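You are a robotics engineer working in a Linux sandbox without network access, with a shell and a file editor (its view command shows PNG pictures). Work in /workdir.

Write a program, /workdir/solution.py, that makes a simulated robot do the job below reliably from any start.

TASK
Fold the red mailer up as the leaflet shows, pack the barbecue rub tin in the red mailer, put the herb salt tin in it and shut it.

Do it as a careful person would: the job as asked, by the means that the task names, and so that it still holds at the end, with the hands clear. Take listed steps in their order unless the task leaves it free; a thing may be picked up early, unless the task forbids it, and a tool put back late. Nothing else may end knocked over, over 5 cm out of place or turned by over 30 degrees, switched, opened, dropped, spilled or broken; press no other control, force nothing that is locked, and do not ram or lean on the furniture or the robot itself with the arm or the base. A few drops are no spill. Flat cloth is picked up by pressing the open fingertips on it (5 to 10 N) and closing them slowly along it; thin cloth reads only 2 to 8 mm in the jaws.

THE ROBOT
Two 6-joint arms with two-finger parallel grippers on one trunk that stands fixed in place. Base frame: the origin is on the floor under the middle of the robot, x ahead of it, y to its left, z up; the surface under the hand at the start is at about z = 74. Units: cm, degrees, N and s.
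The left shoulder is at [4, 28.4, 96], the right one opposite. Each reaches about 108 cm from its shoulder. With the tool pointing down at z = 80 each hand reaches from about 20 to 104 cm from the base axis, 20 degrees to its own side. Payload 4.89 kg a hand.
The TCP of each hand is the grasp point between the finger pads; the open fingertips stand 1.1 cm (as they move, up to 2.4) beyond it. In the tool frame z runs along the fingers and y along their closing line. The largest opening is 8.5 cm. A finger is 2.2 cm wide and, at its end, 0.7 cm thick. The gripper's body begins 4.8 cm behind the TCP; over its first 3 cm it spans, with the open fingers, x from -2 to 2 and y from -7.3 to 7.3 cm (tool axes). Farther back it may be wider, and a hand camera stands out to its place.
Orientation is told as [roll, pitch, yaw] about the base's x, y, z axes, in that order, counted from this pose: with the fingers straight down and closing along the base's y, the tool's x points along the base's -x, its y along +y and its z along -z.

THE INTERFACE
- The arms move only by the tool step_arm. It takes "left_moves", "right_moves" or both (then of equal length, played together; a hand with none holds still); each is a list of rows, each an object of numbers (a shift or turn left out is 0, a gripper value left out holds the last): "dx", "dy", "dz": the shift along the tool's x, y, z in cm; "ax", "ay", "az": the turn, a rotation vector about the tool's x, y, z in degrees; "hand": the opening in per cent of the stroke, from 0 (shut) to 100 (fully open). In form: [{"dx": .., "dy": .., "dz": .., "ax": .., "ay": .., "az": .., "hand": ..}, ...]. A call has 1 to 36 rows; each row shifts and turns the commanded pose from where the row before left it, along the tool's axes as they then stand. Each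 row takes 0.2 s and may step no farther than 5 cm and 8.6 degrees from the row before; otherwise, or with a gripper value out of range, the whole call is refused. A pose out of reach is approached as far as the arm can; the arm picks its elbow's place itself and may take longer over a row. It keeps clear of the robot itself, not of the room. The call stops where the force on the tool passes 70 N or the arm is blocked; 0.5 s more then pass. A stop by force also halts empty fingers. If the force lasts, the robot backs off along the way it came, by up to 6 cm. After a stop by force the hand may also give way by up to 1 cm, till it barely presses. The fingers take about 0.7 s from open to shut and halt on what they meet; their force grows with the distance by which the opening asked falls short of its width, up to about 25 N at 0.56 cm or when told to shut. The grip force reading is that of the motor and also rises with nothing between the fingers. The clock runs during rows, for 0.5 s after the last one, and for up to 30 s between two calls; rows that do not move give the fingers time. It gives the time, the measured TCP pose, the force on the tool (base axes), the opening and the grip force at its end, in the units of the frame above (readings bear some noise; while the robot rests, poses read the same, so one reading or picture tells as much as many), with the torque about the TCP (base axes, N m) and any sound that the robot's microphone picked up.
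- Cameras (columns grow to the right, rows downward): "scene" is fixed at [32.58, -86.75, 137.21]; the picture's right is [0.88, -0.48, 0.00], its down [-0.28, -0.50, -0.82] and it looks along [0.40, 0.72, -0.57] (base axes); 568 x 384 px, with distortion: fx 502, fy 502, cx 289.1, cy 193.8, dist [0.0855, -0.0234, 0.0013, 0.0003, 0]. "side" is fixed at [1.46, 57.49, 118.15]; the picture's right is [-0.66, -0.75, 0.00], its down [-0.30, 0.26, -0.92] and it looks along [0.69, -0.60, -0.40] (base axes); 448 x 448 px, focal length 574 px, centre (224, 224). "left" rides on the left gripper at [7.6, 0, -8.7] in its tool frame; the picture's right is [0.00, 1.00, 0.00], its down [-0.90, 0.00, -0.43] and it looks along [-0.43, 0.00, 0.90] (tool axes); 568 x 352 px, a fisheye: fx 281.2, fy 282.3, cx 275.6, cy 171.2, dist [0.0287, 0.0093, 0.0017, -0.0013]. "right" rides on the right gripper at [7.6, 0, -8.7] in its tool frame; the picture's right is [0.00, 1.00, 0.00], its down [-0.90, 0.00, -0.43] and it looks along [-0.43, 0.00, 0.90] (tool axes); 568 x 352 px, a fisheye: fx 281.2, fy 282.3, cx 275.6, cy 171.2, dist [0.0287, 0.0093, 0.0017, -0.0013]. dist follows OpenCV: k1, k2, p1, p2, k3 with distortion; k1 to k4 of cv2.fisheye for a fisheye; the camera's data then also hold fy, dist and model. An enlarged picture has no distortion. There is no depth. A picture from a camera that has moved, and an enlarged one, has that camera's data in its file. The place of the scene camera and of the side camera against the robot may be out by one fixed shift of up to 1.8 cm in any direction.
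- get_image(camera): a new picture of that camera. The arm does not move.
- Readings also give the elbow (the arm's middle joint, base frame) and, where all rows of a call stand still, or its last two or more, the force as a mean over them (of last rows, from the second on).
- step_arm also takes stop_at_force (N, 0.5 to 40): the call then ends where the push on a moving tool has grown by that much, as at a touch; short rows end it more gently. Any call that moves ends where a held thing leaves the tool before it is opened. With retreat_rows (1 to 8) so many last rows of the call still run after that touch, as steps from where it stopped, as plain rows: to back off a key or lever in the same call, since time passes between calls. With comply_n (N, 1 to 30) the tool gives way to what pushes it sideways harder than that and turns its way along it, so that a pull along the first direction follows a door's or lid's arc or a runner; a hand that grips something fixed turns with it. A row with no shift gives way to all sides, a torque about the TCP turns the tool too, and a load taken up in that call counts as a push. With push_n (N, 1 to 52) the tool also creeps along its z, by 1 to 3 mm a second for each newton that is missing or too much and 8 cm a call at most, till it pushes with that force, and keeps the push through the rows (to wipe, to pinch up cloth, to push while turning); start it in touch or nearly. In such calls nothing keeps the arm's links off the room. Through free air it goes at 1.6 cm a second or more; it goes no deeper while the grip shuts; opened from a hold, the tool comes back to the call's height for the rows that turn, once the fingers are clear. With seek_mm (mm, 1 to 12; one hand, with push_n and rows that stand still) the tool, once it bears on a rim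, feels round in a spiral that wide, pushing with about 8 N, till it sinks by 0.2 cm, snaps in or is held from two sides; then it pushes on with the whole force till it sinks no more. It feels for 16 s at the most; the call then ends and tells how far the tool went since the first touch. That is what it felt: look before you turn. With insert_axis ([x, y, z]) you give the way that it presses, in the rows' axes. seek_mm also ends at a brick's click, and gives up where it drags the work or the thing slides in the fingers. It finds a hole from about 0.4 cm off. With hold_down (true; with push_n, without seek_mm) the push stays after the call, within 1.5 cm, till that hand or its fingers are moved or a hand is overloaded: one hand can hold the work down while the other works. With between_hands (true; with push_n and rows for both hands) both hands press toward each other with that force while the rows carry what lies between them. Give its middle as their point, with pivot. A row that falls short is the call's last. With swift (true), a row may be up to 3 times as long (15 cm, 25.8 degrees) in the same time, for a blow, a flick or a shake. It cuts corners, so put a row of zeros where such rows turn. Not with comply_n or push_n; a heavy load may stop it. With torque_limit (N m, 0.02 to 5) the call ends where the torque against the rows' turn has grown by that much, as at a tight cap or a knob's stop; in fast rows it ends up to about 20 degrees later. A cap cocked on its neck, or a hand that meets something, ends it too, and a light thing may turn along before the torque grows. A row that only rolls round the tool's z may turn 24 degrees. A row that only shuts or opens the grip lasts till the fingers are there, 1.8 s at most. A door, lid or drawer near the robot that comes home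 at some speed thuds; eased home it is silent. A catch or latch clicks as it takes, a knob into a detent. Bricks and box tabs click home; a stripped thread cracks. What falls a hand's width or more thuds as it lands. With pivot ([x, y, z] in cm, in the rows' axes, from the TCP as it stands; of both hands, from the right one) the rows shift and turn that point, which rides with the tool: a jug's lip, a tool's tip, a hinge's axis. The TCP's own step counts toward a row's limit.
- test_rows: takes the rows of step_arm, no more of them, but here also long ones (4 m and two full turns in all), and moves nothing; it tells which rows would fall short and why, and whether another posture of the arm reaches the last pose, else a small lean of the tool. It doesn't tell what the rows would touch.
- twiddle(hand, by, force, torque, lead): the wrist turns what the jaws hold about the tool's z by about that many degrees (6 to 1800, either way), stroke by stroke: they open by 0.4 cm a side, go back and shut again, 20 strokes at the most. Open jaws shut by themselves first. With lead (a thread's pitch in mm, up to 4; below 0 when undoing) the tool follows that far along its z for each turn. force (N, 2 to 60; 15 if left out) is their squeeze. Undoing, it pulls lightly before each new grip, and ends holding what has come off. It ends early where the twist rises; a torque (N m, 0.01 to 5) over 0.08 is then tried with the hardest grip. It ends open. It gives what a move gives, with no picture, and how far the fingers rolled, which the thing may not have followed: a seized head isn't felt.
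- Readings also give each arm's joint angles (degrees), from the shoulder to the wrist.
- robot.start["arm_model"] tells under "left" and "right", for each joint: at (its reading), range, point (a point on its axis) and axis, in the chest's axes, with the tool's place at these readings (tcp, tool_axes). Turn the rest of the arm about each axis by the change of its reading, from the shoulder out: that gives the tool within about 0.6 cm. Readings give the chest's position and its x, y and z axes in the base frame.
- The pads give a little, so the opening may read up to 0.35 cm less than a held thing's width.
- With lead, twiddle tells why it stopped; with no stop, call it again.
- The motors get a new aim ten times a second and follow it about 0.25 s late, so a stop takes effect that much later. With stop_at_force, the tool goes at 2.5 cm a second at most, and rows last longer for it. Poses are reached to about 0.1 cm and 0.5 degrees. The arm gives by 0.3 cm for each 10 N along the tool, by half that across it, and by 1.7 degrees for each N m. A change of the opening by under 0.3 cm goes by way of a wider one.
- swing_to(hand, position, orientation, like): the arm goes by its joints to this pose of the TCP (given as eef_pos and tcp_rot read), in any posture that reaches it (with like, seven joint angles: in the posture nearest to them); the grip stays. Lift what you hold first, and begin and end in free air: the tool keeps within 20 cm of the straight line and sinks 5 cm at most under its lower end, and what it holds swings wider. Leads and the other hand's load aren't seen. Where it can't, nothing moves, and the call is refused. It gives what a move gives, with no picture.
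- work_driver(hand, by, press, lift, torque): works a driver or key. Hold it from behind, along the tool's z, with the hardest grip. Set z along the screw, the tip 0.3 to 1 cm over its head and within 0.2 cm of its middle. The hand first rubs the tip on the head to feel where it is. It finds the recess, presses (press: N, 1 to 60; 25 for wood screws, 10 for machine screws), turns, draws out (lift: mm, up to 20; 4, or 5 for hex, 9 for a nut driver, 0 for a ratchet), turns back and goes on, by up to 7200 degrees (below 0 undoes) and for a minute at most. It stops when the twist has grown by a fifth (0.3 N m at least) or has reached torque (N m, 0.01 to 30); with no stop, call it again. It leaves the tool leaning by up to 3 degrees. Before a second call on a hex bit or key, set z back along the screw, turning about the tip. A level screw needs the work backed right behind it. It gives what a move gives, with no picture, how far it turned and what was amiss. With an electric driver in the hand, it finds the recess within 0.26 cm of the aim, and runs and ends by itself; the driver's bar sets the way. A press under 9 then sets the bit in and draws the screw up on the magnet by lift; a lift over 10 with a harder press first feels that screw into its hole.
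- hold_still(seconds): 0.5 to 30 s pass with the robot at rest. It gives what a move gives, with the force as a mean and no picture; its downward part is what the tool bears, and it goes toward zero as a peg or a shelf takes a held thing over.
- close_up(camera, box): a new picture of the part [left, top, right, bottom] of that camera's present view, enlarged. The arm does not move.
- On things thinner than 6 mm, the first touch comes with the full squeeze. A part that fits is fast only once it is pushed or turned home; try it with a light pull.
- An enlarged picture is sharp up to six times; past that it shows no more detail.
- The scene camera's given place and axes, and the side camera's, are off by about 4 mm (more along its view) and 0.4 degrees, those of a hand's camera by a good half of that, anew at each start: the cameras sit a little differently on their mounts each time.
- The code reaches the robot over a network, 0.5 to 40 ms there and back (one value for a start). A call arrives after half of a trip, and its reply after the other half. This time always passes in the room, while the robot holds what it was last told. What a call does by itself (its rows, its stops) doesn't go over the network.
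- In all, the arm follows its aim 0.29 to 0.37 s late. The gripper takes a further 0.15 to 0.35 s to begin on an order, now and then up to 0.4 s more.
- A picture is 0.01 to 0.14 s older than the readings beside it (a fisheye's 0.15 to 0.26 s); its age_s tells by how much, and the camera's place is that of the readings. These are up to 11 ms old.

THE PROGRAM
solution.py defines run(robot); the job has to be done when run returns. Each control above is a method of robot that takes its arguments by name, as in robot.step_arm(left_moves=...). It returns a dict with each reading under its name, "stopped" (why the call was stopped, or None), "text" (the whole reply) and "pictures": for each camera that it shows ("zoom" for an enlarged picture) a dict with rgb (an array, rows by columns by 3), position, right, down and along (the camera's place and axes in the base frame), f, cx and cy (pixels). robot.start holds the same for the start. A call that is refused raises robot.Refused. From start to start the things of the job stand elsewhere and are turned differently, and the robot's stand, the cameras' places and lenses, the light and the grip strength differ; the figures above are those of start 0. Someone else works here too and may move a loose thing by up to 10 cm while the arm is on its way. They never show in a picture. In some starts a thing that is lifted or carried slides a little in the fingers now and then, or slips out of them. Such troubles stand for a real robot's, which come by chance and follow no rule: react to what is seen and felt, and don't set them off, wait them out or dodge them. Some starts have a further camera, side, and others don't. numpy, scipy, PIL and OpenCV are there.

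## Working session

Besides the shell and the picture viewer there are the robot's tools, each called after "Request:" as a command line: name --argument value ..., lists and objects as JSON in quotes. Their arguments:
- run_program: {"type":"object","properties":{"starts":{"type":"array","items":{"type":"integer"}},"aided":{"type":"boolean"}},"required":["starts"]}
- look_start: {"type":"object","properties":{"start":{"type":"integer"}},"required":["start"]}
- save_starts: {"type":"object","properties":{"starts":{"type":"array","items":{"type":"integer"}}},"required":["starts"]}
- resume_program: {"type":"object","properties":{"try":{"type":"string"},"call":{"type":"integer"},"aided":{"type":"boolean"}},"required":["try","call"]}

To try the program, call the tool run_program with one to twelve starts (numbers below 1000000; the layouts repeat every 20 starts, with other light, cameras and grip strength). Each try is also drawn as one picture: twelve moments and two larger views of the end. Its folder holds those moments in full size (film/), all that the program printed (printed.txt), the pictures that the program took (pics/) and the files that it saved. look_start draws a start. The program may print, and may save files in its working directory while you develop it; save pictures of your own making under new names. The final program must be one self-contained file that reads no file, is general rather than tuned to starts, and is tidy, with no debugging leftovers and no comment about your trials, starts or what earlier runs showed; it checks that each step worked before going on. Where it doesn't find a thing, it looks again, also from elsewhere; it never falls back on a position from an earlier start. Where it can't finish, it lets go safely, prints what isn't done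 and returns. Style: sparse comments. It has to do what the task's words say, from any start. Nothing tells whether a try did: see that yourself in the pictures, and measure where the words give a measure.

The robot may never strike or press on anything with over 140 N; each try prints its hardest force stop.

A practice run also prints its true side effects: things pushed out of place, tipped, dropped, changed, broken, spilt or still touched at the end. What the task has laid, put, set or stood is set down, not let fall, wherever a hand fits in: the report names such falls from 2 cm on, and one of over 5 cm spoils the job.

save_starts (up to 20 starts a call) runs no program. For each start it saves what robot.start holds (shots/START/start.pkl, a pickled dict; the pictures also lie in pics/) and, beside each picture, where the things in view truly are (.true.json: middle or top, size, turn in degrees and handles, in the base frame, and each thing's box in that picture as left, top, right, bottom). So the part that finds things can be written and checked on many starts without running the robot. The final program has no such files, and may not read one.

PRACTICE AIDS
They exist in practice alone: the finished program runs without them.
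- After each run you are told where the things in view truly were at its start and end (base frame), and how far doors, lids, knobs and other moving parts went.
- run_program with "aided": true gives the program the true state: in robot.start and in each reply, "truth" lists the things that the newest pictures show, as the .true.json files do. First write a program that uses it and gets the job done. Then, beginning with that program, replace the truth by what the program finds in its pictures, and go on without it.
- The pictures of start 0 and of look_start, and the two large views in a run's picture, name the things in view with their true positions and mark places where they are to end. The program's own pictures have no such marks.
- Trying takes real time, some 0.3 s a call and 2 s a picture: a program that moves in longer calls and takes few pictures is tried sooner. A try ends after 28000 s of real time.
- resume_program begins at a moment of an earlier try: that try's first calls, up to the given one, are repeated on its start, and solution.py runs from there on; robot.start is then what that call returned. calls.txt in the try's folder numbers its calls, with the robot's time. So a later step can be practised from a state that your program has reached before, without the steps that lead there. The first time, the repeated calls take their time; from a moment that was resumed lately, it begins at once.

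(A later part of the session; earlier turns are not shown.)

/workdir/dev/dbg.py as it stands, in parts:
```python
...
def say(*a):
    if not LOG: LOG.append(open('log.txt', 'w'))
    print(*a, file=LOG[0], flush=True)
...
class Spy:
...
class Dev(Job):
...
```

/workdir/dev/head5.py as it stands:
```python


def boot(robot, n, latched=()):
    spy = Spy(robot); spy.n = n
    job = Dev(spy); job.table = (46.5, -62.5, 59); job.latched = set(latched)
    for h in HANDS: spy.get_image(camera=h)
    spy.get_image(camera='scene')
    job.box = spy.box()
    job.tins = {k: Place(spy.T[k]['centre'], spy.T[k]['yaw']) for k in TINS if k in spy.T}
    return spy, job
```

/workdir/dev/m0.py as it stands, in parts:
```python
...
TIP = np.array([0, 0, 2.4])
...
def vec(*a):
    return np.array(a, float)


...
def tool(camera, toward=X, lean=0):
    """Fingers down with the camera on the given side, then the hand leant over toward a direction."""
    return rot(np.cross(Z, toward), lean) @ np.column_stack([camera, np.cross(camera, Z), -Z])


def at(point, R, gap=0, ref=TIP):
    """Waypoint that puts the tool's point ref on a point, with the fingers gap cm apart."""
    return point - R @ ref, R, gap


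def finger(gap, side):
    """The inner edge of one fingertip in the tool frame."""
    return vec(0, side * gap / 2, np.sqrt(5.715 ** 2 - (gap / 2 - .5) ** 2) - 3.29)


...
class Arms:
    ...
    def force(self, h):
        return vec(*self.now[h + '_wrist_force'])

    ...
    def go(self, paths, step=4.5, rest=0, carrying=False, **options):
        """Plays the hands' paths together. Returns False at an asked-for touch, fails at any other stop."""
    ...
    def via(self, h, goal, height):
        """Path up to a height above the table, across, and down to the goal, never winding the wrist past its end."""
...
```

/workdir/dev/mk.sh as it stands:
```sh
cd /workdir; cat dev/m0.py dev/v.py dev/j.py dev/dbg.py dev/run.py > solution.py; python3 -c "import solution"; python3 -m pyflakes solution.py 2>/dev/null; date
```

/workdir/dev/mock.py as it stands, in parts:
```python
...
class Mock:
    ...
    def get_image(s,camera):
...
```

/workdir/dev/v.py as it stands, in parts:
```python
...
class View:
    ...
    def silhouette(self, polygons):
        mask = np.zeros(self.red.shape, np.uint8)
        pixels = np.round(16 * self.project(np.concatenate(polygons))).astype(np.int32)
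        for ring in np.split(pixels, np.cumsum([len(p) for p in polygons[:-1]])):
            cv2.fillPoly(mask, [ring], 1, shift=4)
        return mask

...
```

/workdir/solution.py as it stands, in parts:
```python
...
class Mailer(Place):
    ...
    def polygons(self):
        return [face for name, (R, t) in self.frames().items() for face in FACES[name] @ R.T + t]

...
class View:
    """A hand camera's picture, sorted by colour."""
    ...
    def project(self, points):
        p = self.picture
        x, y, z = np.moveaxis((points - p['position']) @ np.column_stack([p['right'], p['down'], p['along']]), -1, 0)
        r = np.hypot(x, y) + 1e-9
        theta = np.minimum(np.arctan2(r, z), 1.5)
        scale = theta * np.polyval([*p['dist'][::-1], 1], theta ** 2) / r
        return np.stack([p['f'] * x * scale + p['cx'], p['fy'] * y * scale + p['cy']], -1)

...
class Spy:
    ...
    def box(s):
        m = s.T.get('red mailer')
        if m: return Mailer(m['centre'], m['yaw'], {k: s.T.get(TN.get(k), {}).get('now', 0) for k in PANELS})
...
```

```bash
cd /workdir; echo == 2; awk '/## raise the front/{c++} c>=1' runs/033_start2/log.txt | awk '/raise the back/{exit} {print}' | cut -c1-170 | head -90; head -12 runs/033_start2/log.txt | cut -c1-200
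```

```text
== 2
## raise the front wall
## lay the blank out
 35 55s approach:491<drag:551   l0.00 r0.00
# 36 moved? False 0.35 0.001
 37 56s drag:552<act:1047   l0.00 r0.00
 38 58s drag:553<act:1047   l0.00[-1 -1  7] r0.00[ 0 -3  6]
 39 61s drag:555<act:1047 (46.2, 5.4, -177.0)  l0.00[ 0  4 11] r0.00[3 2 6]
 40 64s views_from:429<look:467   l0.00 r0.00
# 42 look 1.2s mis 0.007 [46.14  5.33] -176.8 err [-0.06 -0.07] 0.2 t=-2(0)
 43 70s approach:491<hold:499   l0.00 r0.00
# 44 moved? False 0.45 0.004
 45 71s hold:500<front_wall:609   l0.00 r0.00
 46 72s hold:501<front_wall:609   l0.00 r0.00
 47 74s hold:502<front_wall:609   l0.00 r0.00[-5  0 24]
 48 75s pry:588<pry:1039   l0.00 r0.00[-4 -1 24]
 49 76s pry:589<pry:1039   l0.00 r0.00[-4 -1 24]
 50 78s pry:590<pry:1039   l0.00[-1 12  3] r0.00[-4 -2 23]
 51 81s pry:593<pry:1039 (46.3, 5.3, -177.0) f=52 l0.00[-1  7  4] r0.00[-3 -4 23]
 52 82s pry:594<pry:1039  f=21 l0.00 r0.00[-3 -4 24]
 54 84s pry:588<pry:1039   l0.00 r0.00[-3 -4 23]
 55 86s pry:589<pry:1039   l0.00 r0.00[-3 -4 24]
 56 87s pry:590<pry:1039   l0.00[0 4 1] r0.00[-3 -4 24]
 57 89s pry:593<pry:1039  f=54 l0.00[ 2  3 -2] r0.00[-3 -4 25]
 58 91s pry:594<pry:1039  f=24 l0.00 r0.00[-3 -4 25]
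 60 93s pry:588<pry:1039   l0.00 r0.00[-2 -4 24]
 61 94s pry:589<pry:1039   l0.00 r0.00[-3 -3 24]
 62 96s pry:590<pry:1039   l0.00 r0.00[-3 -2 25]
 63 98s pry:593<pry:1039  f=53 l0.00[ 2  4 -1] r0.00[-3 -4 23]
 64 100s pry:594<pry:1039  f=25 l0.00 r0.00[-2 -4 24]
 66 102s pry:588<pry:1039   l0.00 r0.00[-2 -2 23]
 67 103s pry:589<pry:1039   l0.00 r0.00[-2 -2 24]
 68 105s pry:590<pry:1039   l0.00 r0.00[-2 -4 23]
 69 107s pry:593<pry:1039  f=51 l0.00[ 1  3 -1] r0.00[-3 -3 24]
 70 108s pry:594<pry:1039  f=25 l0.00 r0.00[-2 -4 24]
 72 110s pry:588<pry:1039   l0.00 r0.00[-4 -3 27]
 73 112s pry:589<pry:1039   l0.00 r0.00[-2 -3 26]
 74 113s pry:590<pry:1039   l0.00 r0.00[-3 -3 26]
 75 115s pry:593<pry:1039  f=54 l0.00[ 0  3 -2] r0.00[-3 -2 26]
 76 117s pry:594<pry:1039  f=26 l0.00 r0.00[-2 -3 25]
 78 119s pry:588<pry:1039   l0.00 r0.00[-3 -3 24]
 79 120s pry:589<pry:1039   l0.00 r0.00[-2 -3 24]
 80 122s pry:590<pry:1039   l0.00 r0.00[-4 -3 25]
 81 124s pry:593<pry:1039  f=55 l0.00[ 0  4 -1] r0.00[-2 -3 24]
 82 125s pry:594<pry:1039  f=27 l0.00 r0.00[-1 -3 23]
 84 127s pry:588<pry:1039   l0.00 r0.00[-2 -2 24]
 85 129s pry:589<pry:1039   l0.00 r0.00[-2 -2 24]
 86 130s pry:590<pry:1039   l0.00[0 3 2] r0.00[-2 -3 24]
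 87 132s pry:593<pry:1039  f=56 l0.00[ 0  3 -1] r0.00[-1 -3 24]
 88 134s pry:594<pry:1039  f=28 l0.00 r0.00[-3 -4 26]
# 89 pry mis 0.028 [46.2   5.33] -177.0 err [-0.1   0.03] 0.0 f=15(28) t=-2(0)
## FAILED Failed('the front does not come off the table')
 90 136s withdraw:515<back_off:522   l1.49 r0.00[-2 -2 26]
 91 137s withdraw:516<back_off:522   l1.49 r0.00[-2 -3 24]
 92 140s withdraw:515<back_off:522   l1.49 r1.49[ 0 -1 22]
 93 142s withdraw:516<back_off:522   l1.49 r1.49
 94 147s views_from:429<look:467   l0.00 r0.00
# 96 look 1.9s mis 0.007 [46.14  5.14] -176.2 err [-0.16 -0.16] 0.8 f=26(28)
## raise the front wall
 97 154s approach:491<hold:499   l0.00 r0.00
# 98 moved? False 0.45 0.006
 99 155s hold:500<front_wall:609   l0.00 r0.00
 100 156s hold:501<front_wall:609   l0.00 r0.00
 101 158s hold:502<front_wall:609   l0.00 r0.00[-5 -1 27]
# 101 pry mis 0.014 [46.14  5.14] -176.2 err [-0.16 -0.16] 0.8 f=26(28)
 102 160s front_wall:612<act:1047   l0.00 r0.00[-4 -3 25]
 103 164s front_wall:613<act:1047 (46.4, 5.2, -177.0) f=148 Lfe=-29 Rfe=-29 l0.00[-4 17 14] r0.00[-3 -4 23]
 104 172s front_wall:615<act:1047  f=154 Lfe=-54 Rfe=-54 l0.00[0 7 4] r0.00[-2 -4 24]
 105 174s front_wall:616<act:1047  f=91 Lfe=-28 Rfe=-28 l0.00 r0.00[-2 -5 24]
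 106 179s views_from:429<look:467   l0.00 r0.00
# 108 look 1.4s mis 0.010 [46.27  5.01] -176.4 err [-0.13 -0.19] 0.6 f=94(91) l=-2(-0) t=4(0) Lfe=-30(-28) Rfe=-28(-28)
 1 3s views_from:429<overview:433 (51.5, 11.4, -160.0)  l8.52 r8.54
 6 8s views_from:429<overview:433   l8.52 r8.54
# 8 tin barb [57.29 31.92] 175 err [-0.41 -0.18] 1
# 8 tin herb [ 57.95 -33.45] 23 err [ 0.05 -0.05] 0
# table (np.float64(31.5), np.float64(-68.0), np.float64(54.0)) {'left': array([ 0.05, -0.07, -0.07]), 'right': array([-0.11,  0.01, -0.21])}
# 8 survey mis 0.006 [51.32 11.21] -159.9 err [-0.18 -0.19] 0.1 
## move the barbecue rub tin aside
 9 15s pick:767<park:816   l8.52 r0.00
# 10 tin barb [57.41 31.88] 175 err [-0.29 -0.22] 1
 11 17s pick:773<park:816   l8.52 r0.00
 12 18s pick:774<park:816   l8.52 r0.00
 13 21s pick:776<park:816   l5.41 r0.00
```

```bash
cd /workdir; echo == 17; grep '^#' runs/033_start17/log.txt | head -3; awk '/## raise the front/{c++} c>=1' runs/033_start17/log.txt | awk '/fold the right/{exit} {print}' | grep -v -E 'views_from|moved\?|approach' | cut -c1-150 | head -130; echo == 10;  awk '/## raise the front/{c++} c>=1' runs/033_start10/log.txt | awk '/raise the back/{exit} {print}' | cut -c1-170 | head -40
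```

```text
== 17
# 8 tin barb [55.34 35.41] 56 err [-0.56  0.21] -1
# 8 tin herb [ 46.15 -33.04] 176 err [-0.05  0.16] 1
# table (np.float64(36.0), np.float64(-62.5), np.float64(59.0)) {'left': array([ 0.56, -0.46, -0.48]), 'right': array([-0.1 , -0.05, -0.46])}
## raise the front wall
## lay the blank out
 37 58s drag:552<act:1047   l0.00 r0.01
 38 59s drag:553<act:1047   l0.00[-1  1  4] r0.01[-2  0  3]
 39 64s drag:555<act:1047 (51.9, -3.5, -46.0)  l0.00[4 0 8] r0.01[-1 -4  9]
# 42 look 1.4s mis 0.007 [51.6  -3.54] -46.0 err [-0.2  -0.04] 0.0 f=10(0)
## lay the blank out
 45 74s drag:552<act:1047   l0.00 r0.01
 46 75s drag:553<act:1047   l0.00 r0.01[-2 -2 11]
 47 79s drag:555<act:1047 (51.7, -4.2, -36.0)  l0.00[2 2 6] r0.01[-1 -7 14]
# 50 look 1.1s mis 0.009 [51.38 -4.03] -35.8 err [-0.32  0.17] 0.2 f=9(0) b=-10(0) l=18(-0) t=-12(0)
## lay the blank out
 53 89s drag:552<act:1047   l0.00 r0.01
 54 90s drag:553<act:1047   l0.00[-3 -2  8] r0.01[ 0 -3  7]
 55 93s drag:555<act:1047 (51.1, -5.0, -29.0)  l0.00[2 2 5] r0.01[-4 -4 13]
# 58 look 1.2s mis 0.009 [50.8  -4.88] -28.6 err [-0.3   0.12] 0.4 f=8(0) b=-10(-0) l=18(0) t=-12(0)
## lay the blank out
 61 102s drag:552<act:1047   l0.00 r0.01
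 62 103s drag:553<act:1047   l0.00[-2  0 11] r0.01[-2 -1 10]
 63 106s drag:555<act:1047 (50.6, -5.3, -20.0)  l0.00[ 5  1 10] r0.01[-3 -2 11]
# 66 look 1.3s mis 0.008 [50.27 -5.18] -19.8 err [-0.33  0.12] 0.2 f=6(0) t=2(0)
## lay the blank out
 69 115s drag:552<act:1047   l0.00 r0.01
 70 117s drag:553<act:1047   l0.00[-1 -2  6] r0.01[-3 -5  9]
 71 119s drag:555<act:1047 (50.2, -5.6, -12.0)  l0.00[ 6  1 10] r0.01[-2 -1 10]
# 74 look 1.2s mis 0.007 [49.74 -5.57] -11.4 err [-0.36  0.03] 0.6 f=5(0) b=2(-0) l=-3(0)
## lay the blank out
 77 128s drag:552<act:1047   l0.00 r0.01
 78 129s drag:553<act:1047   l0.00[-1  0 11] r0.01[-4  1 15]
 79 131s drag:555<act:1047 (50.1, -5.9, -9.0)  l0.00[5 1 9] r0.01[-8  3 16]
# 82 look 1.1s mis 0.008 [49.64 -5.85] -9.3 err [-0.46  0.05] -0.3 f=4(0) b=2(-0) l=-2(-0)
## lay the blank out
 85 139s drag:552<act:1047   l0.00 r0.01
 86 141s drag:553<act:1047   l0.00[ 0 -1  3] r0.01[-2  0  6]
 87 142s drag:555<act:1047 (50.2, -5.9, -8.0)  l0.00[ 2 -1  4] r0.01[-5  0  9]
# 90 look 1.0s mis 0.008 [49.76 -5.8 ] -8.1 err [-0.44  0.1 ] -0.1 f=4(0) b=2(-0) l=-2(-0) t=-2(0)
## FAILED Failed('could not lay the blank out')
# 93 look 1.2s mis 0.008 [49.76 -5.8 ] -8.1 err [-0.44  0.1 ] -0.1 f=5(0) b=2(-0) l=-2(-0) Lfe=2(0)
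## raise the front wall
## lay the blank out
 96 154s drag:552<act:1047   l0.00 r0.01
 97 155s drag:553<act:1047   l0.00[-5  4 10] r0.01[-1 -3 10]
 98 157s drag:555<act:1047 (50.2, -5.9, -7.0)  l0.00[ 4 -1  5] r0.01[-4  0  8]
# 101 look 1.4s mis 0.008 [49.77 -5.8 ] -7.5 err [-0.43  0.1 ] -0.5 f=5(0) b=2(-0) l=-2(-0) Lfe=2(0)
 104 168s hold:500<front_wall:609   l0.00 r0.01
 105 169s hold:501<front_wall:609   l0.00 r0.01
 106 170s hold:502<front_wall:609   l0.00[-5  1 24] r0.01
 107 171s pry:588<pry:1039   l0.00[-5  2 25] r0.01
 108 172s pry:589<pry:1039   l0.00[-6  1 24] r0.01
 109 174s pry:590<pry:1039 (50.3, -5.8, -7.0)  l0.00[-4  4 25] r0.01[  0 -13   0]
 110 177s pry:593<pry:1039  f=52 l0.00[-5  4 24] r0.01[-3 -7  3]
 111 179s pry:594<pry:1039  f=21 l0.00[-5  3 25] r0.01
# 112 pry mis 0.009 [50.33 -5.61] -7.4 err [0.03 0.19] -0.4 f=21(21) b=2(0) l=-2(0) Lfe=2(0)
 113 181s front_wall:612<act:1047   l0.00[-4  4 24] r0.01
 114 185s front_wall:613<act:1047  f=148 Lfe=-28 Rfe=-28 l0.00[-3  5 24] r0.01[ -3 -16  14]
 115 194s front_wall:615<act:1047  f=153 Lfe=-51 Rfe=-51 l0.00[-4  4 24] r0.01[ 0 -6  4]
 116 195s front_wall:616<act:1047  f=90 Lfe=-26 Rfe=-26 l0.00[-4  4 24] r0.01
# 119 look 1.1s mis 0.010 [49.89 -5.8 ] -7.4 err [-0.41 -0.  ] -0.4 f=88(90) b=2(0) l=-2(-0) Lfe=-32(-26) Rfe=-24(-26)
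## raise the back wall
 122 208s hold:500<back_wall:651   l0.00 r0.01
 123 209s hold:501<back_wall:651   l0.00 r0.01
 124 210s hold:502<back_wall:651   l0.00 r0.01[-5 -2 23]
 125 212s pry:588<pry:1039   l0.00 r0.01[-5 -2 25]
 126 213s pry:589<pry:1039   l0.00 r0.01[-5 -3 24]
 127 214s pry:590<pry:1039   l0.00[ 2 13  0] r0.01[-6 -4 23]
 128 217s pry:593<pry:1039 (50.3, -5.9, -8.0) t=53 l0.00[2 6 4] r0.01[-4 -6 24]
 129 219s pry:594<pry:1039  t=22 l0.00 r0.01[-4 -6 25]
# 130 pry mis 0.013 [50.08 -5.55] -7.4 err [-0.22  0.35] 0.6 f=88(90) b=2(-0) l=-2(0) t=24(22) Lfe=-32(-26) Rfe=-24(-26)
 133 223s hold:500<back_wall:654   l0.00 r0.01
 134 224s hold:501<back_wall:654   l0.00 r0.01
 135 226s hold:502<back_wall:654   l0.00 r0.01[-6 -1 31]
 136 230s lift_lid:636<back_wall:656   l3.47 r0.01[-6 -2 31]
 137 232s pinch:505<lift_lid:637 (50.4, -5.9, -8.0) l=2 t=37 l0.27[ 0 -5  0] r0.01[-6  0 30]
 138 236s lift_lid:638<back_wall:656 (50.5, -5.7, -8.0) b=100 l=5 t=-18 l0.29[ 0  3 -6] r0.01[-2  3 28]
 139 239s lift_lid:639<back_wall:656   l0.29[ 0  3 -5] r0.01[-3  1 29]
 140 241s lift_lid:640<back_wall:656 (50.6, -5.7, -8.0) b=54 l=2 t=7 l0.29[-3 -6 -9] r0.01[ 1  2 32]
 141 242s withdraw:515<lift_lid:642 (50.6, -5.8, -8.0) t=4 l3.00 r0.01[-1 -2  3]
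  ! 141 stopped in row 1 (right hand): the force on the tool passed its limit at 70 N (the readings are from after the stop); th
## FAILED Failed('stopped in row 1 (right hand): the force on the tool passed its limit at 70 N (the readings are from after the stop); the commanded 
 142 244s withdraw:515<back_off:522   l4.49 r0.01
 143 245s withdraw:516<back_off:522  b=50 l4.49 r0.01
 144 247s withdraw:515<back_off:522 (50.3, -5.7, -9.0)  l4.49 r1.49[ 0 -1  4]
 145 248s withdraw:516<back_off:522   l4.49 r1.49
# 148 look 1.4s mis 0.009 [49.89 -5.68] -8.9 err [-0.41  0.02] 0.1 f=89(90) b=49(49) l=3(1) t=-2(3) Lfe=-32(-26) Rfe=-24(-26)
## raise the back wall
 151 260s hold:500<back_wall:654   l0.02 r0.00
 152 261s hold:501<back_wall:654  f=88 b=48 l0.02 r0.00
 153 263s hold:502<back_wall:654   l0.02 r0.00[-7 -2 31]
 154 265s back_wall:658<act:1047   l0.02 r0.00[-7  0 31]
 155 268s back_wall:659<act:1047  b=62 l0.02 r0.00[-7  0 30]
 156 271s back_wall:660<act:1047 (50.4, -5.7, -9.0) b=141 l=-44 Lbe=-11 Rbe=-11 l0.02[ 2 14 12] r0.00[-6 -2 30]
 157 279s back_wall:661<act:1047  b=143 l=-47 Lbe=-17 Rbe=-17 l0.02[ 3 11  9] r0.00[-5 -3 31]
 158 285s back_wall:663<act:1047  b=79 l=-24 Lbe=-5 Rbe=-5 l0.02 r0.00[-5 -2 31]
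 159 286s withdraw:516<back_wall:665   l0.02 r0.00
# 162 look 1.6s mis 0.014 [50.02 -5.61] -9.0 err [-0.38  0.09] -0.0 f=84(87) b=78(79) l=-24(-24) t=13(3) Lfe=-32(-26) Lbe=0(-5) Rfe=-24(-26) Rbe=0(-5)
== 10
## raise the front wall
## lay the blank out
 22 38s approach:491<drag:551   l0.00 r0.04
# 23 moved? False 0.28 0.005
 24 40s drag:552<act:1047   l0.00 r0.04
 25 41s drag:553<act:1047   l0.00[-2  1  8] r0.04[-1  2 10]
 26 43s drag:555<act:1047 (56.3, -4.2, -137.0)  l0.85[ 1 -2  3] r0.04
  ! 26 stopped in row 8 (left hand): the force on the tool passed its limit at 70 N (the readings are from after the stop); the
## FAILED Failed('stopped in row 8 (left hand): the force on the tool passed its limit at 70 N (the readings are from after the stop); the commanded pose is now
 27 46s withdraw:515<back_off:522 (56.3, -4.2, -136.0)  l2.39 r0.04
 28 47s withdraw:516<back_off:522   l2.39 r0.04
 29 49s withdraw:515<back_off:522 (56.4, -4.6, -136.0)  l2.39 r1.50
 30 50s withdraw:516<back_off:522   l2.39 r1.50
 31 53s views_from:429<look:467   l0.00 r0.01
# 33 look 1.1s mis 0.006 [56.01 -4.8 ] -136.5 err [-0.39 -0.2 ] -0.5 
## lay the blank out
 34 57s approach:491<drag:551   l0.00 r0.01
# 35 moved? False 0.12 0.001
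 36 59s drag:552<act:1047   l0.00 r0.01
 37 60s drag:553<act:1047   l0.00[-1  2  6] r0.01[-2  0  8]
 38 62s drag:555<act:1047 (55.1, 0.2, -150.0)  l0.00 r0.01
  ! 38 stopped in row 8 (left hand): the force on the tool passed its limit at 70 N (the readings are from after the stop); the
## FAILED Failed('stopped in row 8 (left hand): the force on the tool passed its limit at 70 N (the readings are from after the stop); the commanded pose is now
 39 64s withdraw:515<back_off:522 (55.2, 0.2, -150.0)  l1.47[ 0 -1  4] r0.01
 40 65s withdraw:516<back_off:522   l1.47 r0.01
 41 67s withdraw:515<back_off:522 (55.2, -0.2, -150.0)  l1.47 r1.47[-1  1  3]
 42 68s withdraw:516<back_off:522   l1.47 r1.47
 43 71s views_from:429<look:467   l0.00 r0.00
# 45 look 1.5s mis 0.005 [54.82 -0.42] -150.0 err [-0.38 -0.22] 0.0 b=-5(-0) l=10(0) t=-8(1)
## lay the blank out
 46 75s approach:491<drag:551   l0.00 r0.00
# 47 moved? False 0.35 0.003
 48 77s drag:552<act:1047   l0.00 r0.00
 49 78s drag:553<act:1047   l0.00[-1  2  9] r0.00[-4 -1 11]
 50 81s drag:555<act:1047 (54.0, 5.8, -172.0)  l0.00[-2 -4 11] r0.00[ 3 -3  9]
 51 84s views_from:429<look:467   l0.00 r0.00
# 53 look 1.0s mis 0.007 [53.52  5.48] -172.4 err [-0.48 -0.32] -0.4 b=-5(-0) l=10(0) t=-8(1)
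 54 90s approach:491<hold:499   l0.00 r0.00
# 55 moved? False 0.25 0.001
 56 92s hold:500<front_wall:609   l0.00 r0.00
```

```bash
cd /workdir; cat dev/mont.py; ls runs/033_start17 | head -80 | tr '\n' ' '; ls runs/033_start17/film; python3 dev/mont.py runs/033_start2 v053.png v089.png v095.png v096.png; ls pics
```

```text
import sys
from PIL import Image
d=sys.argv[1]; ims=[Image.open(f'{d}/{n}.png').convert('RGB') for n in sys.argv[2:]]
H=440; ims=[i.resize((int(i.width*H/i.height),H)) for i in ims]
rows=[];cur=[];w=0
for i in ims:
    if w+i.width>1500 and cur: rows.append(cur);cur=[];w=0
    cur.append(i);w+=i.width
rows.append(cur)
o=Image.new('RGB',(max(sum(i.width for i in r) for r in rows),H*len(rows)))
for k,r in enumerate(rows):
    x=0
    for i in r: o.paste(i,(x,k*H)); x+=i.width
o.save('/workdir/pics/m.png')
calls.txt film film.png log.txt pics printed.txt s008.state s021.state s034.state s042.state s050.state s058.state s066.state s074.state s082.state s090.state s093.state s101.state s112.state s119.state s130.state s148.state s162.state s172.state s194.state s216.state s247.state s271.state s300.state s329.state solution.py v002.pkl v002.png v003.pkl v003.png v004.pkl v004.png v005.pkl v005.png v007.pkl v007.png v008.pkl v008.png v010.pkl v010.png v018.pkl v018.png v020.pkl v020.png v021.pkl v021.png v023.pkl v023.png v031.pkl v031.png v033.pkl v033.png v034.pkl v034.png v036.pkl v036.png v041.pkl v041.png v042.pkl v042.png v044.pkl v044.png v049.pkl v049.png v050.pkl v050.png v052.pkl v052.png v057.pkl v057.png v058.pkl v058.png v060.pkl v060.png v065.pkl 00_0s.png
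01_27s.png
02_58s.png
03_87s.png
04_114s.png
05_145s.png
06_207s.png
07_258s.png
08_329s.png
09_408s.png
10_539s.png
11_653s.png
all_scene0.png
all_scene1.png
g.png
leaf.png
leaf0.png
m.png
o1.png
o2.png
tab.pngTraceback (most recent call last):
  File "/workdir/dev/mont.py", line 3, in <module>
    d=sys.argv[1]; ims=[Image.open(f'{d}/{n}.png').convert('RGB') for n in sys.argv[2:]]
                        ~~~~~~~~~~^^^^^^^^^^^^^^^^
    fp = builtins.open(filename, "rb")
FileNotFoundError: [Errno 2] No such file or directory: 'runs/033_start2/v053.png.png'
```

```bash
cd /workdir; cat > dev/ov.py <<'EOF'
import sys, pickle
sys.path.insert(0, '/workdir')
from solution import *
from PIL import Image
def load(run, n):
    d = pickle.load(open(f'/workdir/runs/{run}/v{n:03d}.pkl', 'rb'))
    v = View(dict(d['p'], rgb=np.array(Image.open(f'/workdir/runs/{run}/v{n:03d}.png').convert('RGB'))))
    mk = lambda b: b and Mailer(b['c'], b['yaw'], b['angle'])
    v.truth, v.est, v.d = mk(d['truth']), mk(d['est']), d
    return v
def draw(v, box, ev=False):
    im = np.ascontiguousarray(v.picture['rgb'])
    if ev: im = np.uint8(np.dstack([v.red, v.pale, v.pale]) * 200)
    im = cv2.resize(im, None, fx=1.25, fy=1.25)
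    if box:
        for p in box.polygons()[1::2]: cv2.polylines(im, [np.int32((v.project(p) + .1) * 1.25 * 16)], True, (0, 255, 0), 1, cv2.LINE_AA, 4)
    return im
def sheet(ims):
    ims = ims + [0 * ims[0]] * (len(ims) % 2)
    Image.fromarray(np.vstack([np.hstack(ims[i:i + 2]) for i in range(0, len(ims), 2)])).save('/workdir/pics/m.png')
if __name__ == '__main__':
    vs = [load(sys.argv[1], int(n)) for n in sys.argv[2:]]
    sheet([i for v in vs for i in (draw(v, None), draw(v, v.truth, True))])
EOF
python3 dev/ov.py 033_start2 53 89
```

```text
(no output)
```

View /workdir/pics/m.png

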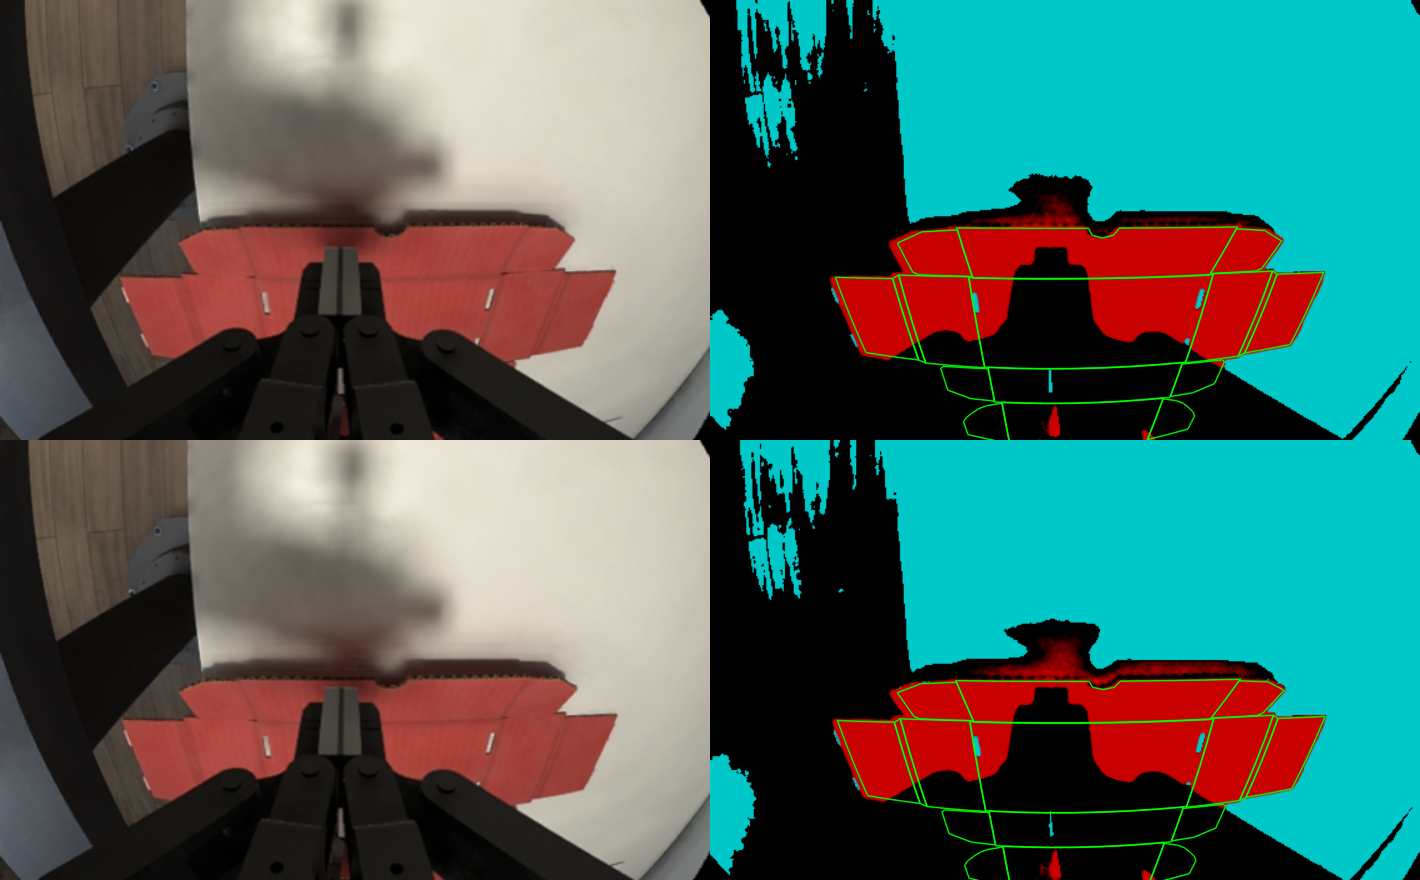

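```bash
cd /workdir; cat > /tmp/h.py <<'EOF'
import sys; sys.path.insert(0,'/workdir/dev')
from ov import *
import glob
def chan(v):
    rgb=np.asarray(v.picture['rgb']).astype(np.float32); high,low=rgb.max(2),rgb.min(2); gr=low>.7*high
    white=np.median(rgb[gr&(high>=np.percentile(high[gr],70))],axis=0)
    r,g,b=np.moveaxis(cv2.GaussianBlur(rgb,(0,0),.7)/white,2,0)+.02
    return r,g,b,(r-g-np.maximum(g-b,0))/r
for s in (2,3,4,7,10,17):
    I=[];O=[]
    for f in sorted(glob.glob(f'runs/033_start{s}/v*.pkl'))[::3]:
        v=load(f'033_start{s}',int(f[-7:-4]))
        if not v.truth: continue
        r,g,b,red=chan(v); m=v.silhouette(v.truth.polygons())
        core=cv2.erode(m,np.ones((9,9)))>0; out=(cv2.dilate(m,np.ones((61,61)))>0)&(cv2.dilate(m,np.ones((11,11)))==0)
        I.append(np.c_[red[core&(r>.12)],r[core&(r>.12)]]);O.append(np.c_[red[out&(r>.12)],r[out&(r>.12)]])
    I=np.vstack(I);O=np.vstack(O); b=np.arange(-.05,.85,.05)
    print(s,'in ',np.histogram(I[:,0],b)[0]//1000); print(s,'out',np.histogram(O[:,0],b)[0]//1000)
print(b)
EOF
python3 /tmp/h.py
```

```text
2 in  [ 23  12   3   1   1   2   3   2   3   4   9 289 402  37   3   1   0]
2 out [272 128  13   4   3   5   4   1   0   0   1   0   0   1   0   0   0]
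3 in  [ 16  24  13   9   7   6   5   4   4   6  14 341 387  95  20   6   0]
3 out [286 162  13   3   1   2   1   0   0   0   0   0   0   0   0   0   0]
4 in  [ 22  24   9   4   3   3   4   3   4   5  23 398 180  57  14   4   0]
4 out [339 183  13   1   0   0   0   0   0   0   0   0   0   0   0   0   0]
7 in  [ 15  25  21  22  17  11   7   5   5   7  19 415 380  72  22   8   0]
7 out [219 140  28   6   2   2   1   0   0   0   0   0   0   0   0   0   0]
10 in  [  6   6   2   1   1   1   1   1   2   3   6 198 269  27   3   0   0]
10 out [276 109   9   1   0   1   1   0   0   0   0   1   1   2   0   0   0]
17 in  [ 14  10   1   1   1   2   2   2   3   4   7 286 453  18   6   3   2]
17 out [441 121  11   2   0   0   0   0   0   0   0   0   0   0   0   0   0]
[-0.05  0.    0.05  0.1   0.15  0.2   0.25  0.3   0.35  0.4   0.45  0.5   0.55  0.6   0.65  0.7   0.75  0.8 ]
```

```bash
cd /workdir; python3 - <<'EOF'
from PIL import Image
a=[Image.open(f).convert('RGB') for f in ('runs/033_start17/film/02_58s.png','runs/033_start17/film/03_87s.png','runs/033_start17/v044.png','runs/033_start10/v023.png','runs/033_start10/v033.png','runs/033_start10/v035.png')]
print([i.size for i in a])
o=Image.new('RGB',(568*3,384*2))
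for k,i in enumerate(a): o.paste(i.resize((568,int(568*i.height/i.width))),(k%3*568,k//3*384))
o.save('pics/m2.png')
EOF
ls runs/033_start10/film; grep '^#' runs/033_start10/log.txt | head -8
```

```text
[(640, 400), (640, 400), (568, 352), (568, 352), (568, 352), (568, 352)]
00_0s.png
01_28s.png
02_59s.png
03_84s.png
04_109s.png
05_140s.png
06_187s.png
07_235s.png
08_294s.png
09_367s.png
10_481s.png
11_588s.png
# 8 tin barb [65.26 18.58] 114 err [-0.44 -0.22] -0
# 8 tin herb [ 60.06 -45.88] 153 err [-0.54 -0.28] -2
# table (np.float64(41.0), np.float64(-73.5), np.float64(48.5)) {'left': array([ 0.21, -0.34, -0.04]), 'right': array([ 0.45, -0.21, -0.62])}
# 8 survey mis 0.006 [58.01 -8.8 ] -121.9 err [-0.39 -0.3 ] 0.1 
## move the barbecue rub tin aside
# 10 tin barb [65.37 18.9 ] 114 err [-0.33  0.1 ] -0
# 18 tin barb [65.4 43.8] 180 err [-0.3 -0.2] 0
# 21 look 1.2s mis 0.010 [58.01 -8.67] -122.1 err [-0.39 -0.17] -0.1 t=2(-0)
```

View /workdir/pics/m2.png

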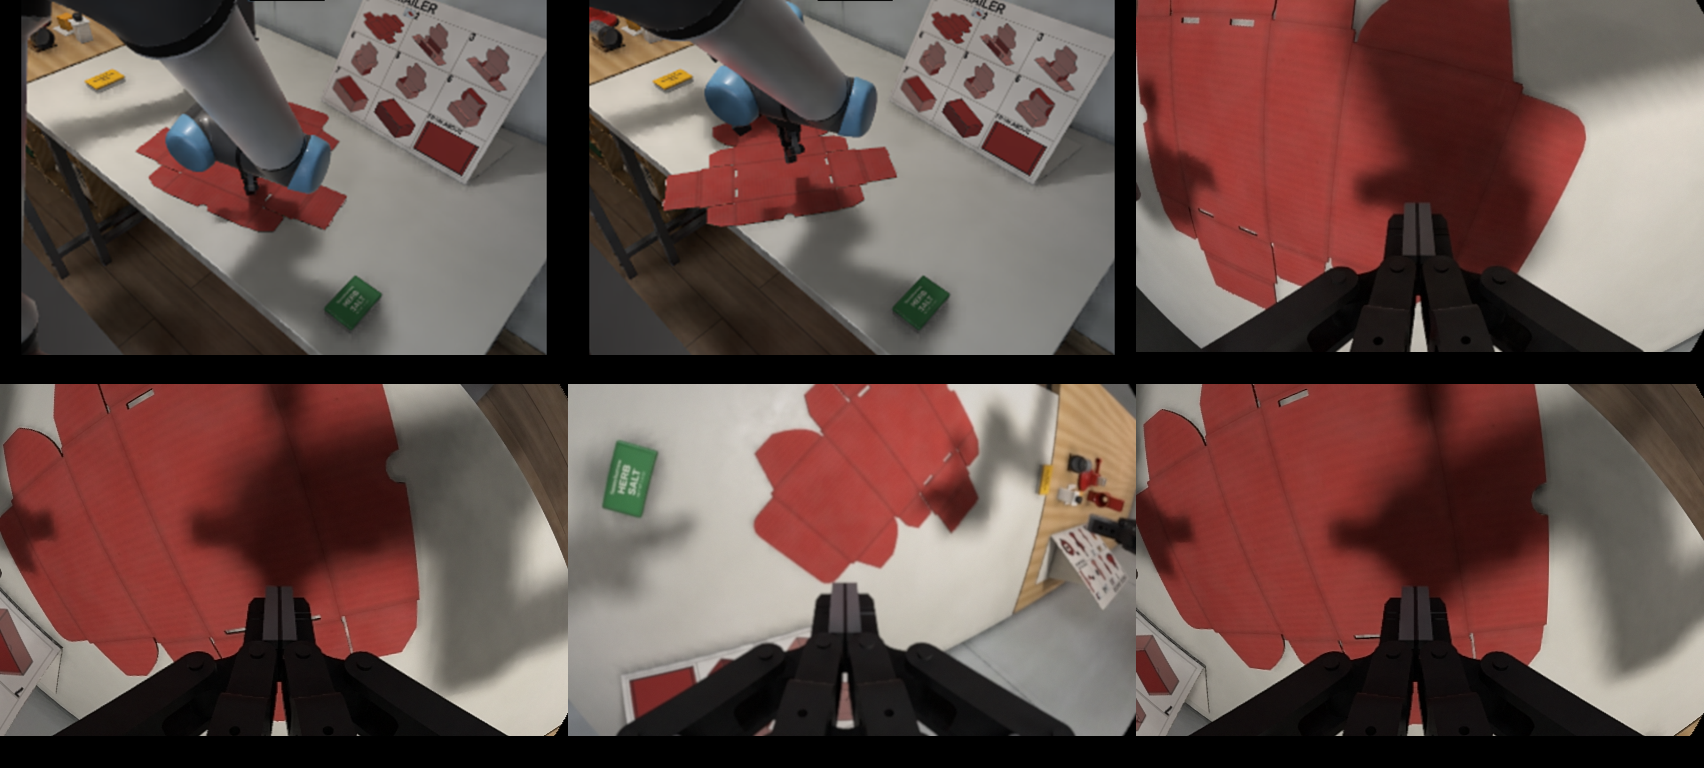

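```bash
cd /workdir; for s in 2 3 4 7 10 17; do echo == $s; grep -E 'survey mis| drag:555' runs/033_start$s/log.txt | cut -c1-120; done; grep -l -i 'drag\|frict' dev/e*.py; sed -n 1,60p dev/e8.py
```

```text
== 2
# 8 survey mis 0.006 [51.32 11.21] -159.9 err [-0.18 -0.19] 0.1 
 39 61s drag:555<act:1047 (46.2, 5.4, -177.0)  l0.00[ 0  4 11] r0.00[3 2 6]
== 3
# 8 survey mis 0.006 [54.97 -7.09] -157.1 err [-0.03 -0.29] -0.1 
 39 62s drag:555<act:1047 (49.9, 3.9, -180.0)  l0.00[ 1 -3  8] r0.00[ 3 -4 10]
== 4
# 8 survey mis 0.007 [72.78 -1.86] -46.5 err [ 0.18 -0.16] 0.5 
 53 88s drag:555<act:1047 (66.8, -4.5, -20.0)  l0.00[4 1 7] r0.00[ 2 -4 11]
 61 100s drag:555<act:1047 (65.6, -5.4, -11.0)  l0.00[4 2 8] r0.00[0 1 8]
 69 112s drag:555<act:1047 (65.3, -5.7, -6.0)  l0.00[5 1 8] r0.00[-3  0  9]
== 7
# 8 survey mis 0.008 [61.32  7.26] 122.8 err [-0.08  0.06] -0.2 
 39 65s drag:555<act:1047 (59.2, 4.9, 148.0)  l0.00[-1  4 10] r0.00
 47 79s drag:555<act:1047 (60.7, 5.6, 167.0)  l0.00[0 3 9] r0.00[-5 -3 13]
 55 90s drag:555<act:1047 (60.7, 5.9, 174.0)  l0.00[3 3 8] r0.00[-7 -2 12]
== 10
# 8 survey mis 0.006 [58.01 -8.8 ] -121.9 err [-0.39 -0.3 ] 0.1 
 26 43s drag:555<act:1047 (56.3, -4.2, -137.0)  l0.85[ 1 -2  3] r0.04
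 38 62s drag:555<act:1047 (55.1, 0.2, -150.0)  l0.00 r0.01
 50 81s drag:555<act:1047 (54.0, 5.8, -172.0)  l0.00[-2 -4 11] r0.00[ 3 -3  9]
== 17
# 8 survey mis 0.010 [55.17 -6.61] -76.9 err [-0.23 -0.01] 0.1 
 39 64s drag:555<act:1047 (51.9, -3.5, -46.0)  l0.00[4 0 8] r0.01[-1 -4  9]
 47 79s drag:555<act:1047 (51.7, -4.2, -36.0)  l0.00[2 2 6] r0.01[-1 -7 14]
 55 93s drag:555<act:1047 (51.1, -5.0, -29.0)  l0.00[2 2 5] r0.01[-4 -4 13]
 63 106s drag:555<act:1047 (50.6, -5.3, -20.0)  l0.00[ 5  1 10] r0.01[-3 -2 11]
 71 119s drag:555<act:1047 (50.2, -5.6, -12.0)  l0.00[ 6  1 10] r0.01[-2 -1 10]
 79 131s drag:555<act:1047 (50.1, -5.9, -9.0)  l0.00[5 1 9] r0.01[-8  3 16]
 87 142s drag:555<act:1047 (50.2, -5.9, -8.0)  l0.00[ 2 -1  4] r0.01[-5  0  9]
 98 157s drag:555<act:1047 (50.2, -5.9, -7.0)  l0.00[ 4 -1  5] r0.01[-4  0  8]
dev/e6.py
dev/e7.py
dev/e8.py


class Job:
    def __init__(self, robot):
        self.robot = robot
        self.arms = Arms(robot)
        self.log = robot.log
        self.box = robot.box()
        self.edge = EDGES.get(tuple(robot.T['red mailer']['centre'][:2]), 40)

    def locate(self):
        self.box = self.robot.box()
        return self.box

    def drag(self, goal):
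        arms, box = self.arms, self.box
        turn = wrap(goal.yaw - box.yaw)
        across = box.R.T @ rot(Z, -turn / 2) @ Y

        def press(h, t, z):
            place = Place(box.c + t * (goal.c - box.c), box.yaw + t * turn)
            out = SIDE[h] * place.R @ across
            return at(place(0, 2.5, z) + 12 * out, tool(SIDE[h] * np.cross(Z, out), out, 12))
        arms.go({h: arms.via(h, press(h, 0, 1.2), 12) for h in HANDS})
        arms.go({h: [press(h, 0, -.1)] for h in HANDS}, step=.4)
        self.log('drag0', [arms.point(h)[2] for h in HANDS])
        n = int(max(abs(turn) / 20, np.linalg.norm(goal.c - box.c) / 6)) + 1
        for k in range(n):
            arms.go({h: [press(h, t, -.1) for t in np.linspace(k, k + 1, 6)[1:] / n] for h in HANDS})
            self.log('drag', [arms.point(h)[2] for h in HANDS])
        self.log('goal', goal.c, goal.yaw)
        arms.go({h: [arms.here(h, 3 * Z)] for h in HANDS})

    def hold(self, h, point, R, others=None, height=10):
        arms = self.arms
        arms.go({h: arms.via(h, at(point + 1.8 * Z, R), height), **(others or {})})
        arms.go({h: [at(point + .3 * Z, R)]}, step=.5, stop_at_force=5)
        arms.push(h, -Z, 30, hold_down=True)

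    def pry(self, h, edge, out, radius, angle):
        """Raises a flat panel by the friction of the fingers' side on its edge."""
        arms = self.arms
        R = tool(out)
        arms.go({h: [at(edge + .45 * out + .5 * Z, R, 0, CORNER)]})
        arms.go({h: [at(edge + .35 * out + .02 * Z, R, 0, CORNER)]}, step=.3)
        arms.push(h, -out, 11)
        self.log(' pre', (arms.point(h, CORNER) - edge) @ out, arms.point(h, CORNER)[2])
        p = arms.aim[h][0]
        arms.go({h: [(p + radius * (sin(a) * Z - (1 - cos(a)) * out), R, 0) for a in np.linspace(0, angle, 8)[1:]]})
        self.log(' arc')
        arms.go({h: [arms.here(h, (radius * (1 - cos(angle)) + 1.2) * out)]})
        self.log(' rel')

    def on_wall(self, hinge, out, angle, r=4.5, lean=None):
        R = tool(out, out, np.clip(130 - angle, 0, 40) if lean is None else lean)
        return at(hinge + (r * cos(angle) + .14 * sin(angle)) * out + (r * sin(angle) - .14 * cos(angle)) * Z, R, 0, CORNER)

    def front_wall(self):
        arms, box = self.arms, self.locate()
        h = 'right' if box.v[1] > 0 else 'left'
```

```bash
cd /workdir; cat dev/head5.py > dev/run.py; cat >> dev/run.py <<'EOF'


def run(robot):
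    spy = Spy(robot); self = Dev(spy); arms = self.arms; h = 'left'
    spy.get_image(camera='scene')
    def B():
        spy.get_image(camera='scene'); return spy.box()
    box = B(); d = 1
    arms.go({'right': [at(vec(55, -35, 104), tool(-X))]})
    first = True
    for name, R, gap, z, step in (
            ('y8', tool(-X, Y, 8), 0, -.05, 1), ('y8 fast', tool(-X, Y, 8), 0, -.05, 3), ('y8 slow', tool(-X, Y, 8), 0, -.05, .4), ('y8 light', tool(-X, Y, 8), 0, .12, 1),
            ('y8 hard', tool(-X, Y, 8), 0, -.5, 1), ('v', tool(-X), 0, -.05, 1), ('v', tool(-X), 0, -.05, 1), ('x8', tool(-X, -X, 8), 0, .1, 1), ('x30', tool(-X, -X, 30), 0, .45, 1),
            ('open3', tool(-X), 3, -.05, 1), ('open3 x8', tool(-X, -X, 8), 3, .1, 1), ('open8', tool(-X), 8, -.05, 1), ('y30', tool(-X, Y, 30), 0, .3, 1)):
        p = box(0, 0); ref = finger(gap, 0) if gap else TIP
        way = lambda q, zz: at(q + zz * Z, R, gap, ref)
        arms.go({h: (arms.via(h, way(p, 3), 8) if first else [way(p, 3)]) + [way(p, 1.3)]}, rest=3); first = False
        arms.go({h: [way(p, z)]}, step=.5); F0 = arms.force(h)
        arms.go({h: [way(p + 6 * d * Y, z)]}, step=step); F = arms.force(h)
        arms.go({h: [way(p + 6 * d * Y, 3)]})
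        new = B(); say('>>>', name, 'eff %.2f' % ((new.c - box.c)[1] * d / 6), 'turn', new.yaw - box.yaw, F0, F); box = new; d = -d
EOF
sh dev/mk.sh
```

```text
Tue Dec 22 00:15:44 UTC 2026
```

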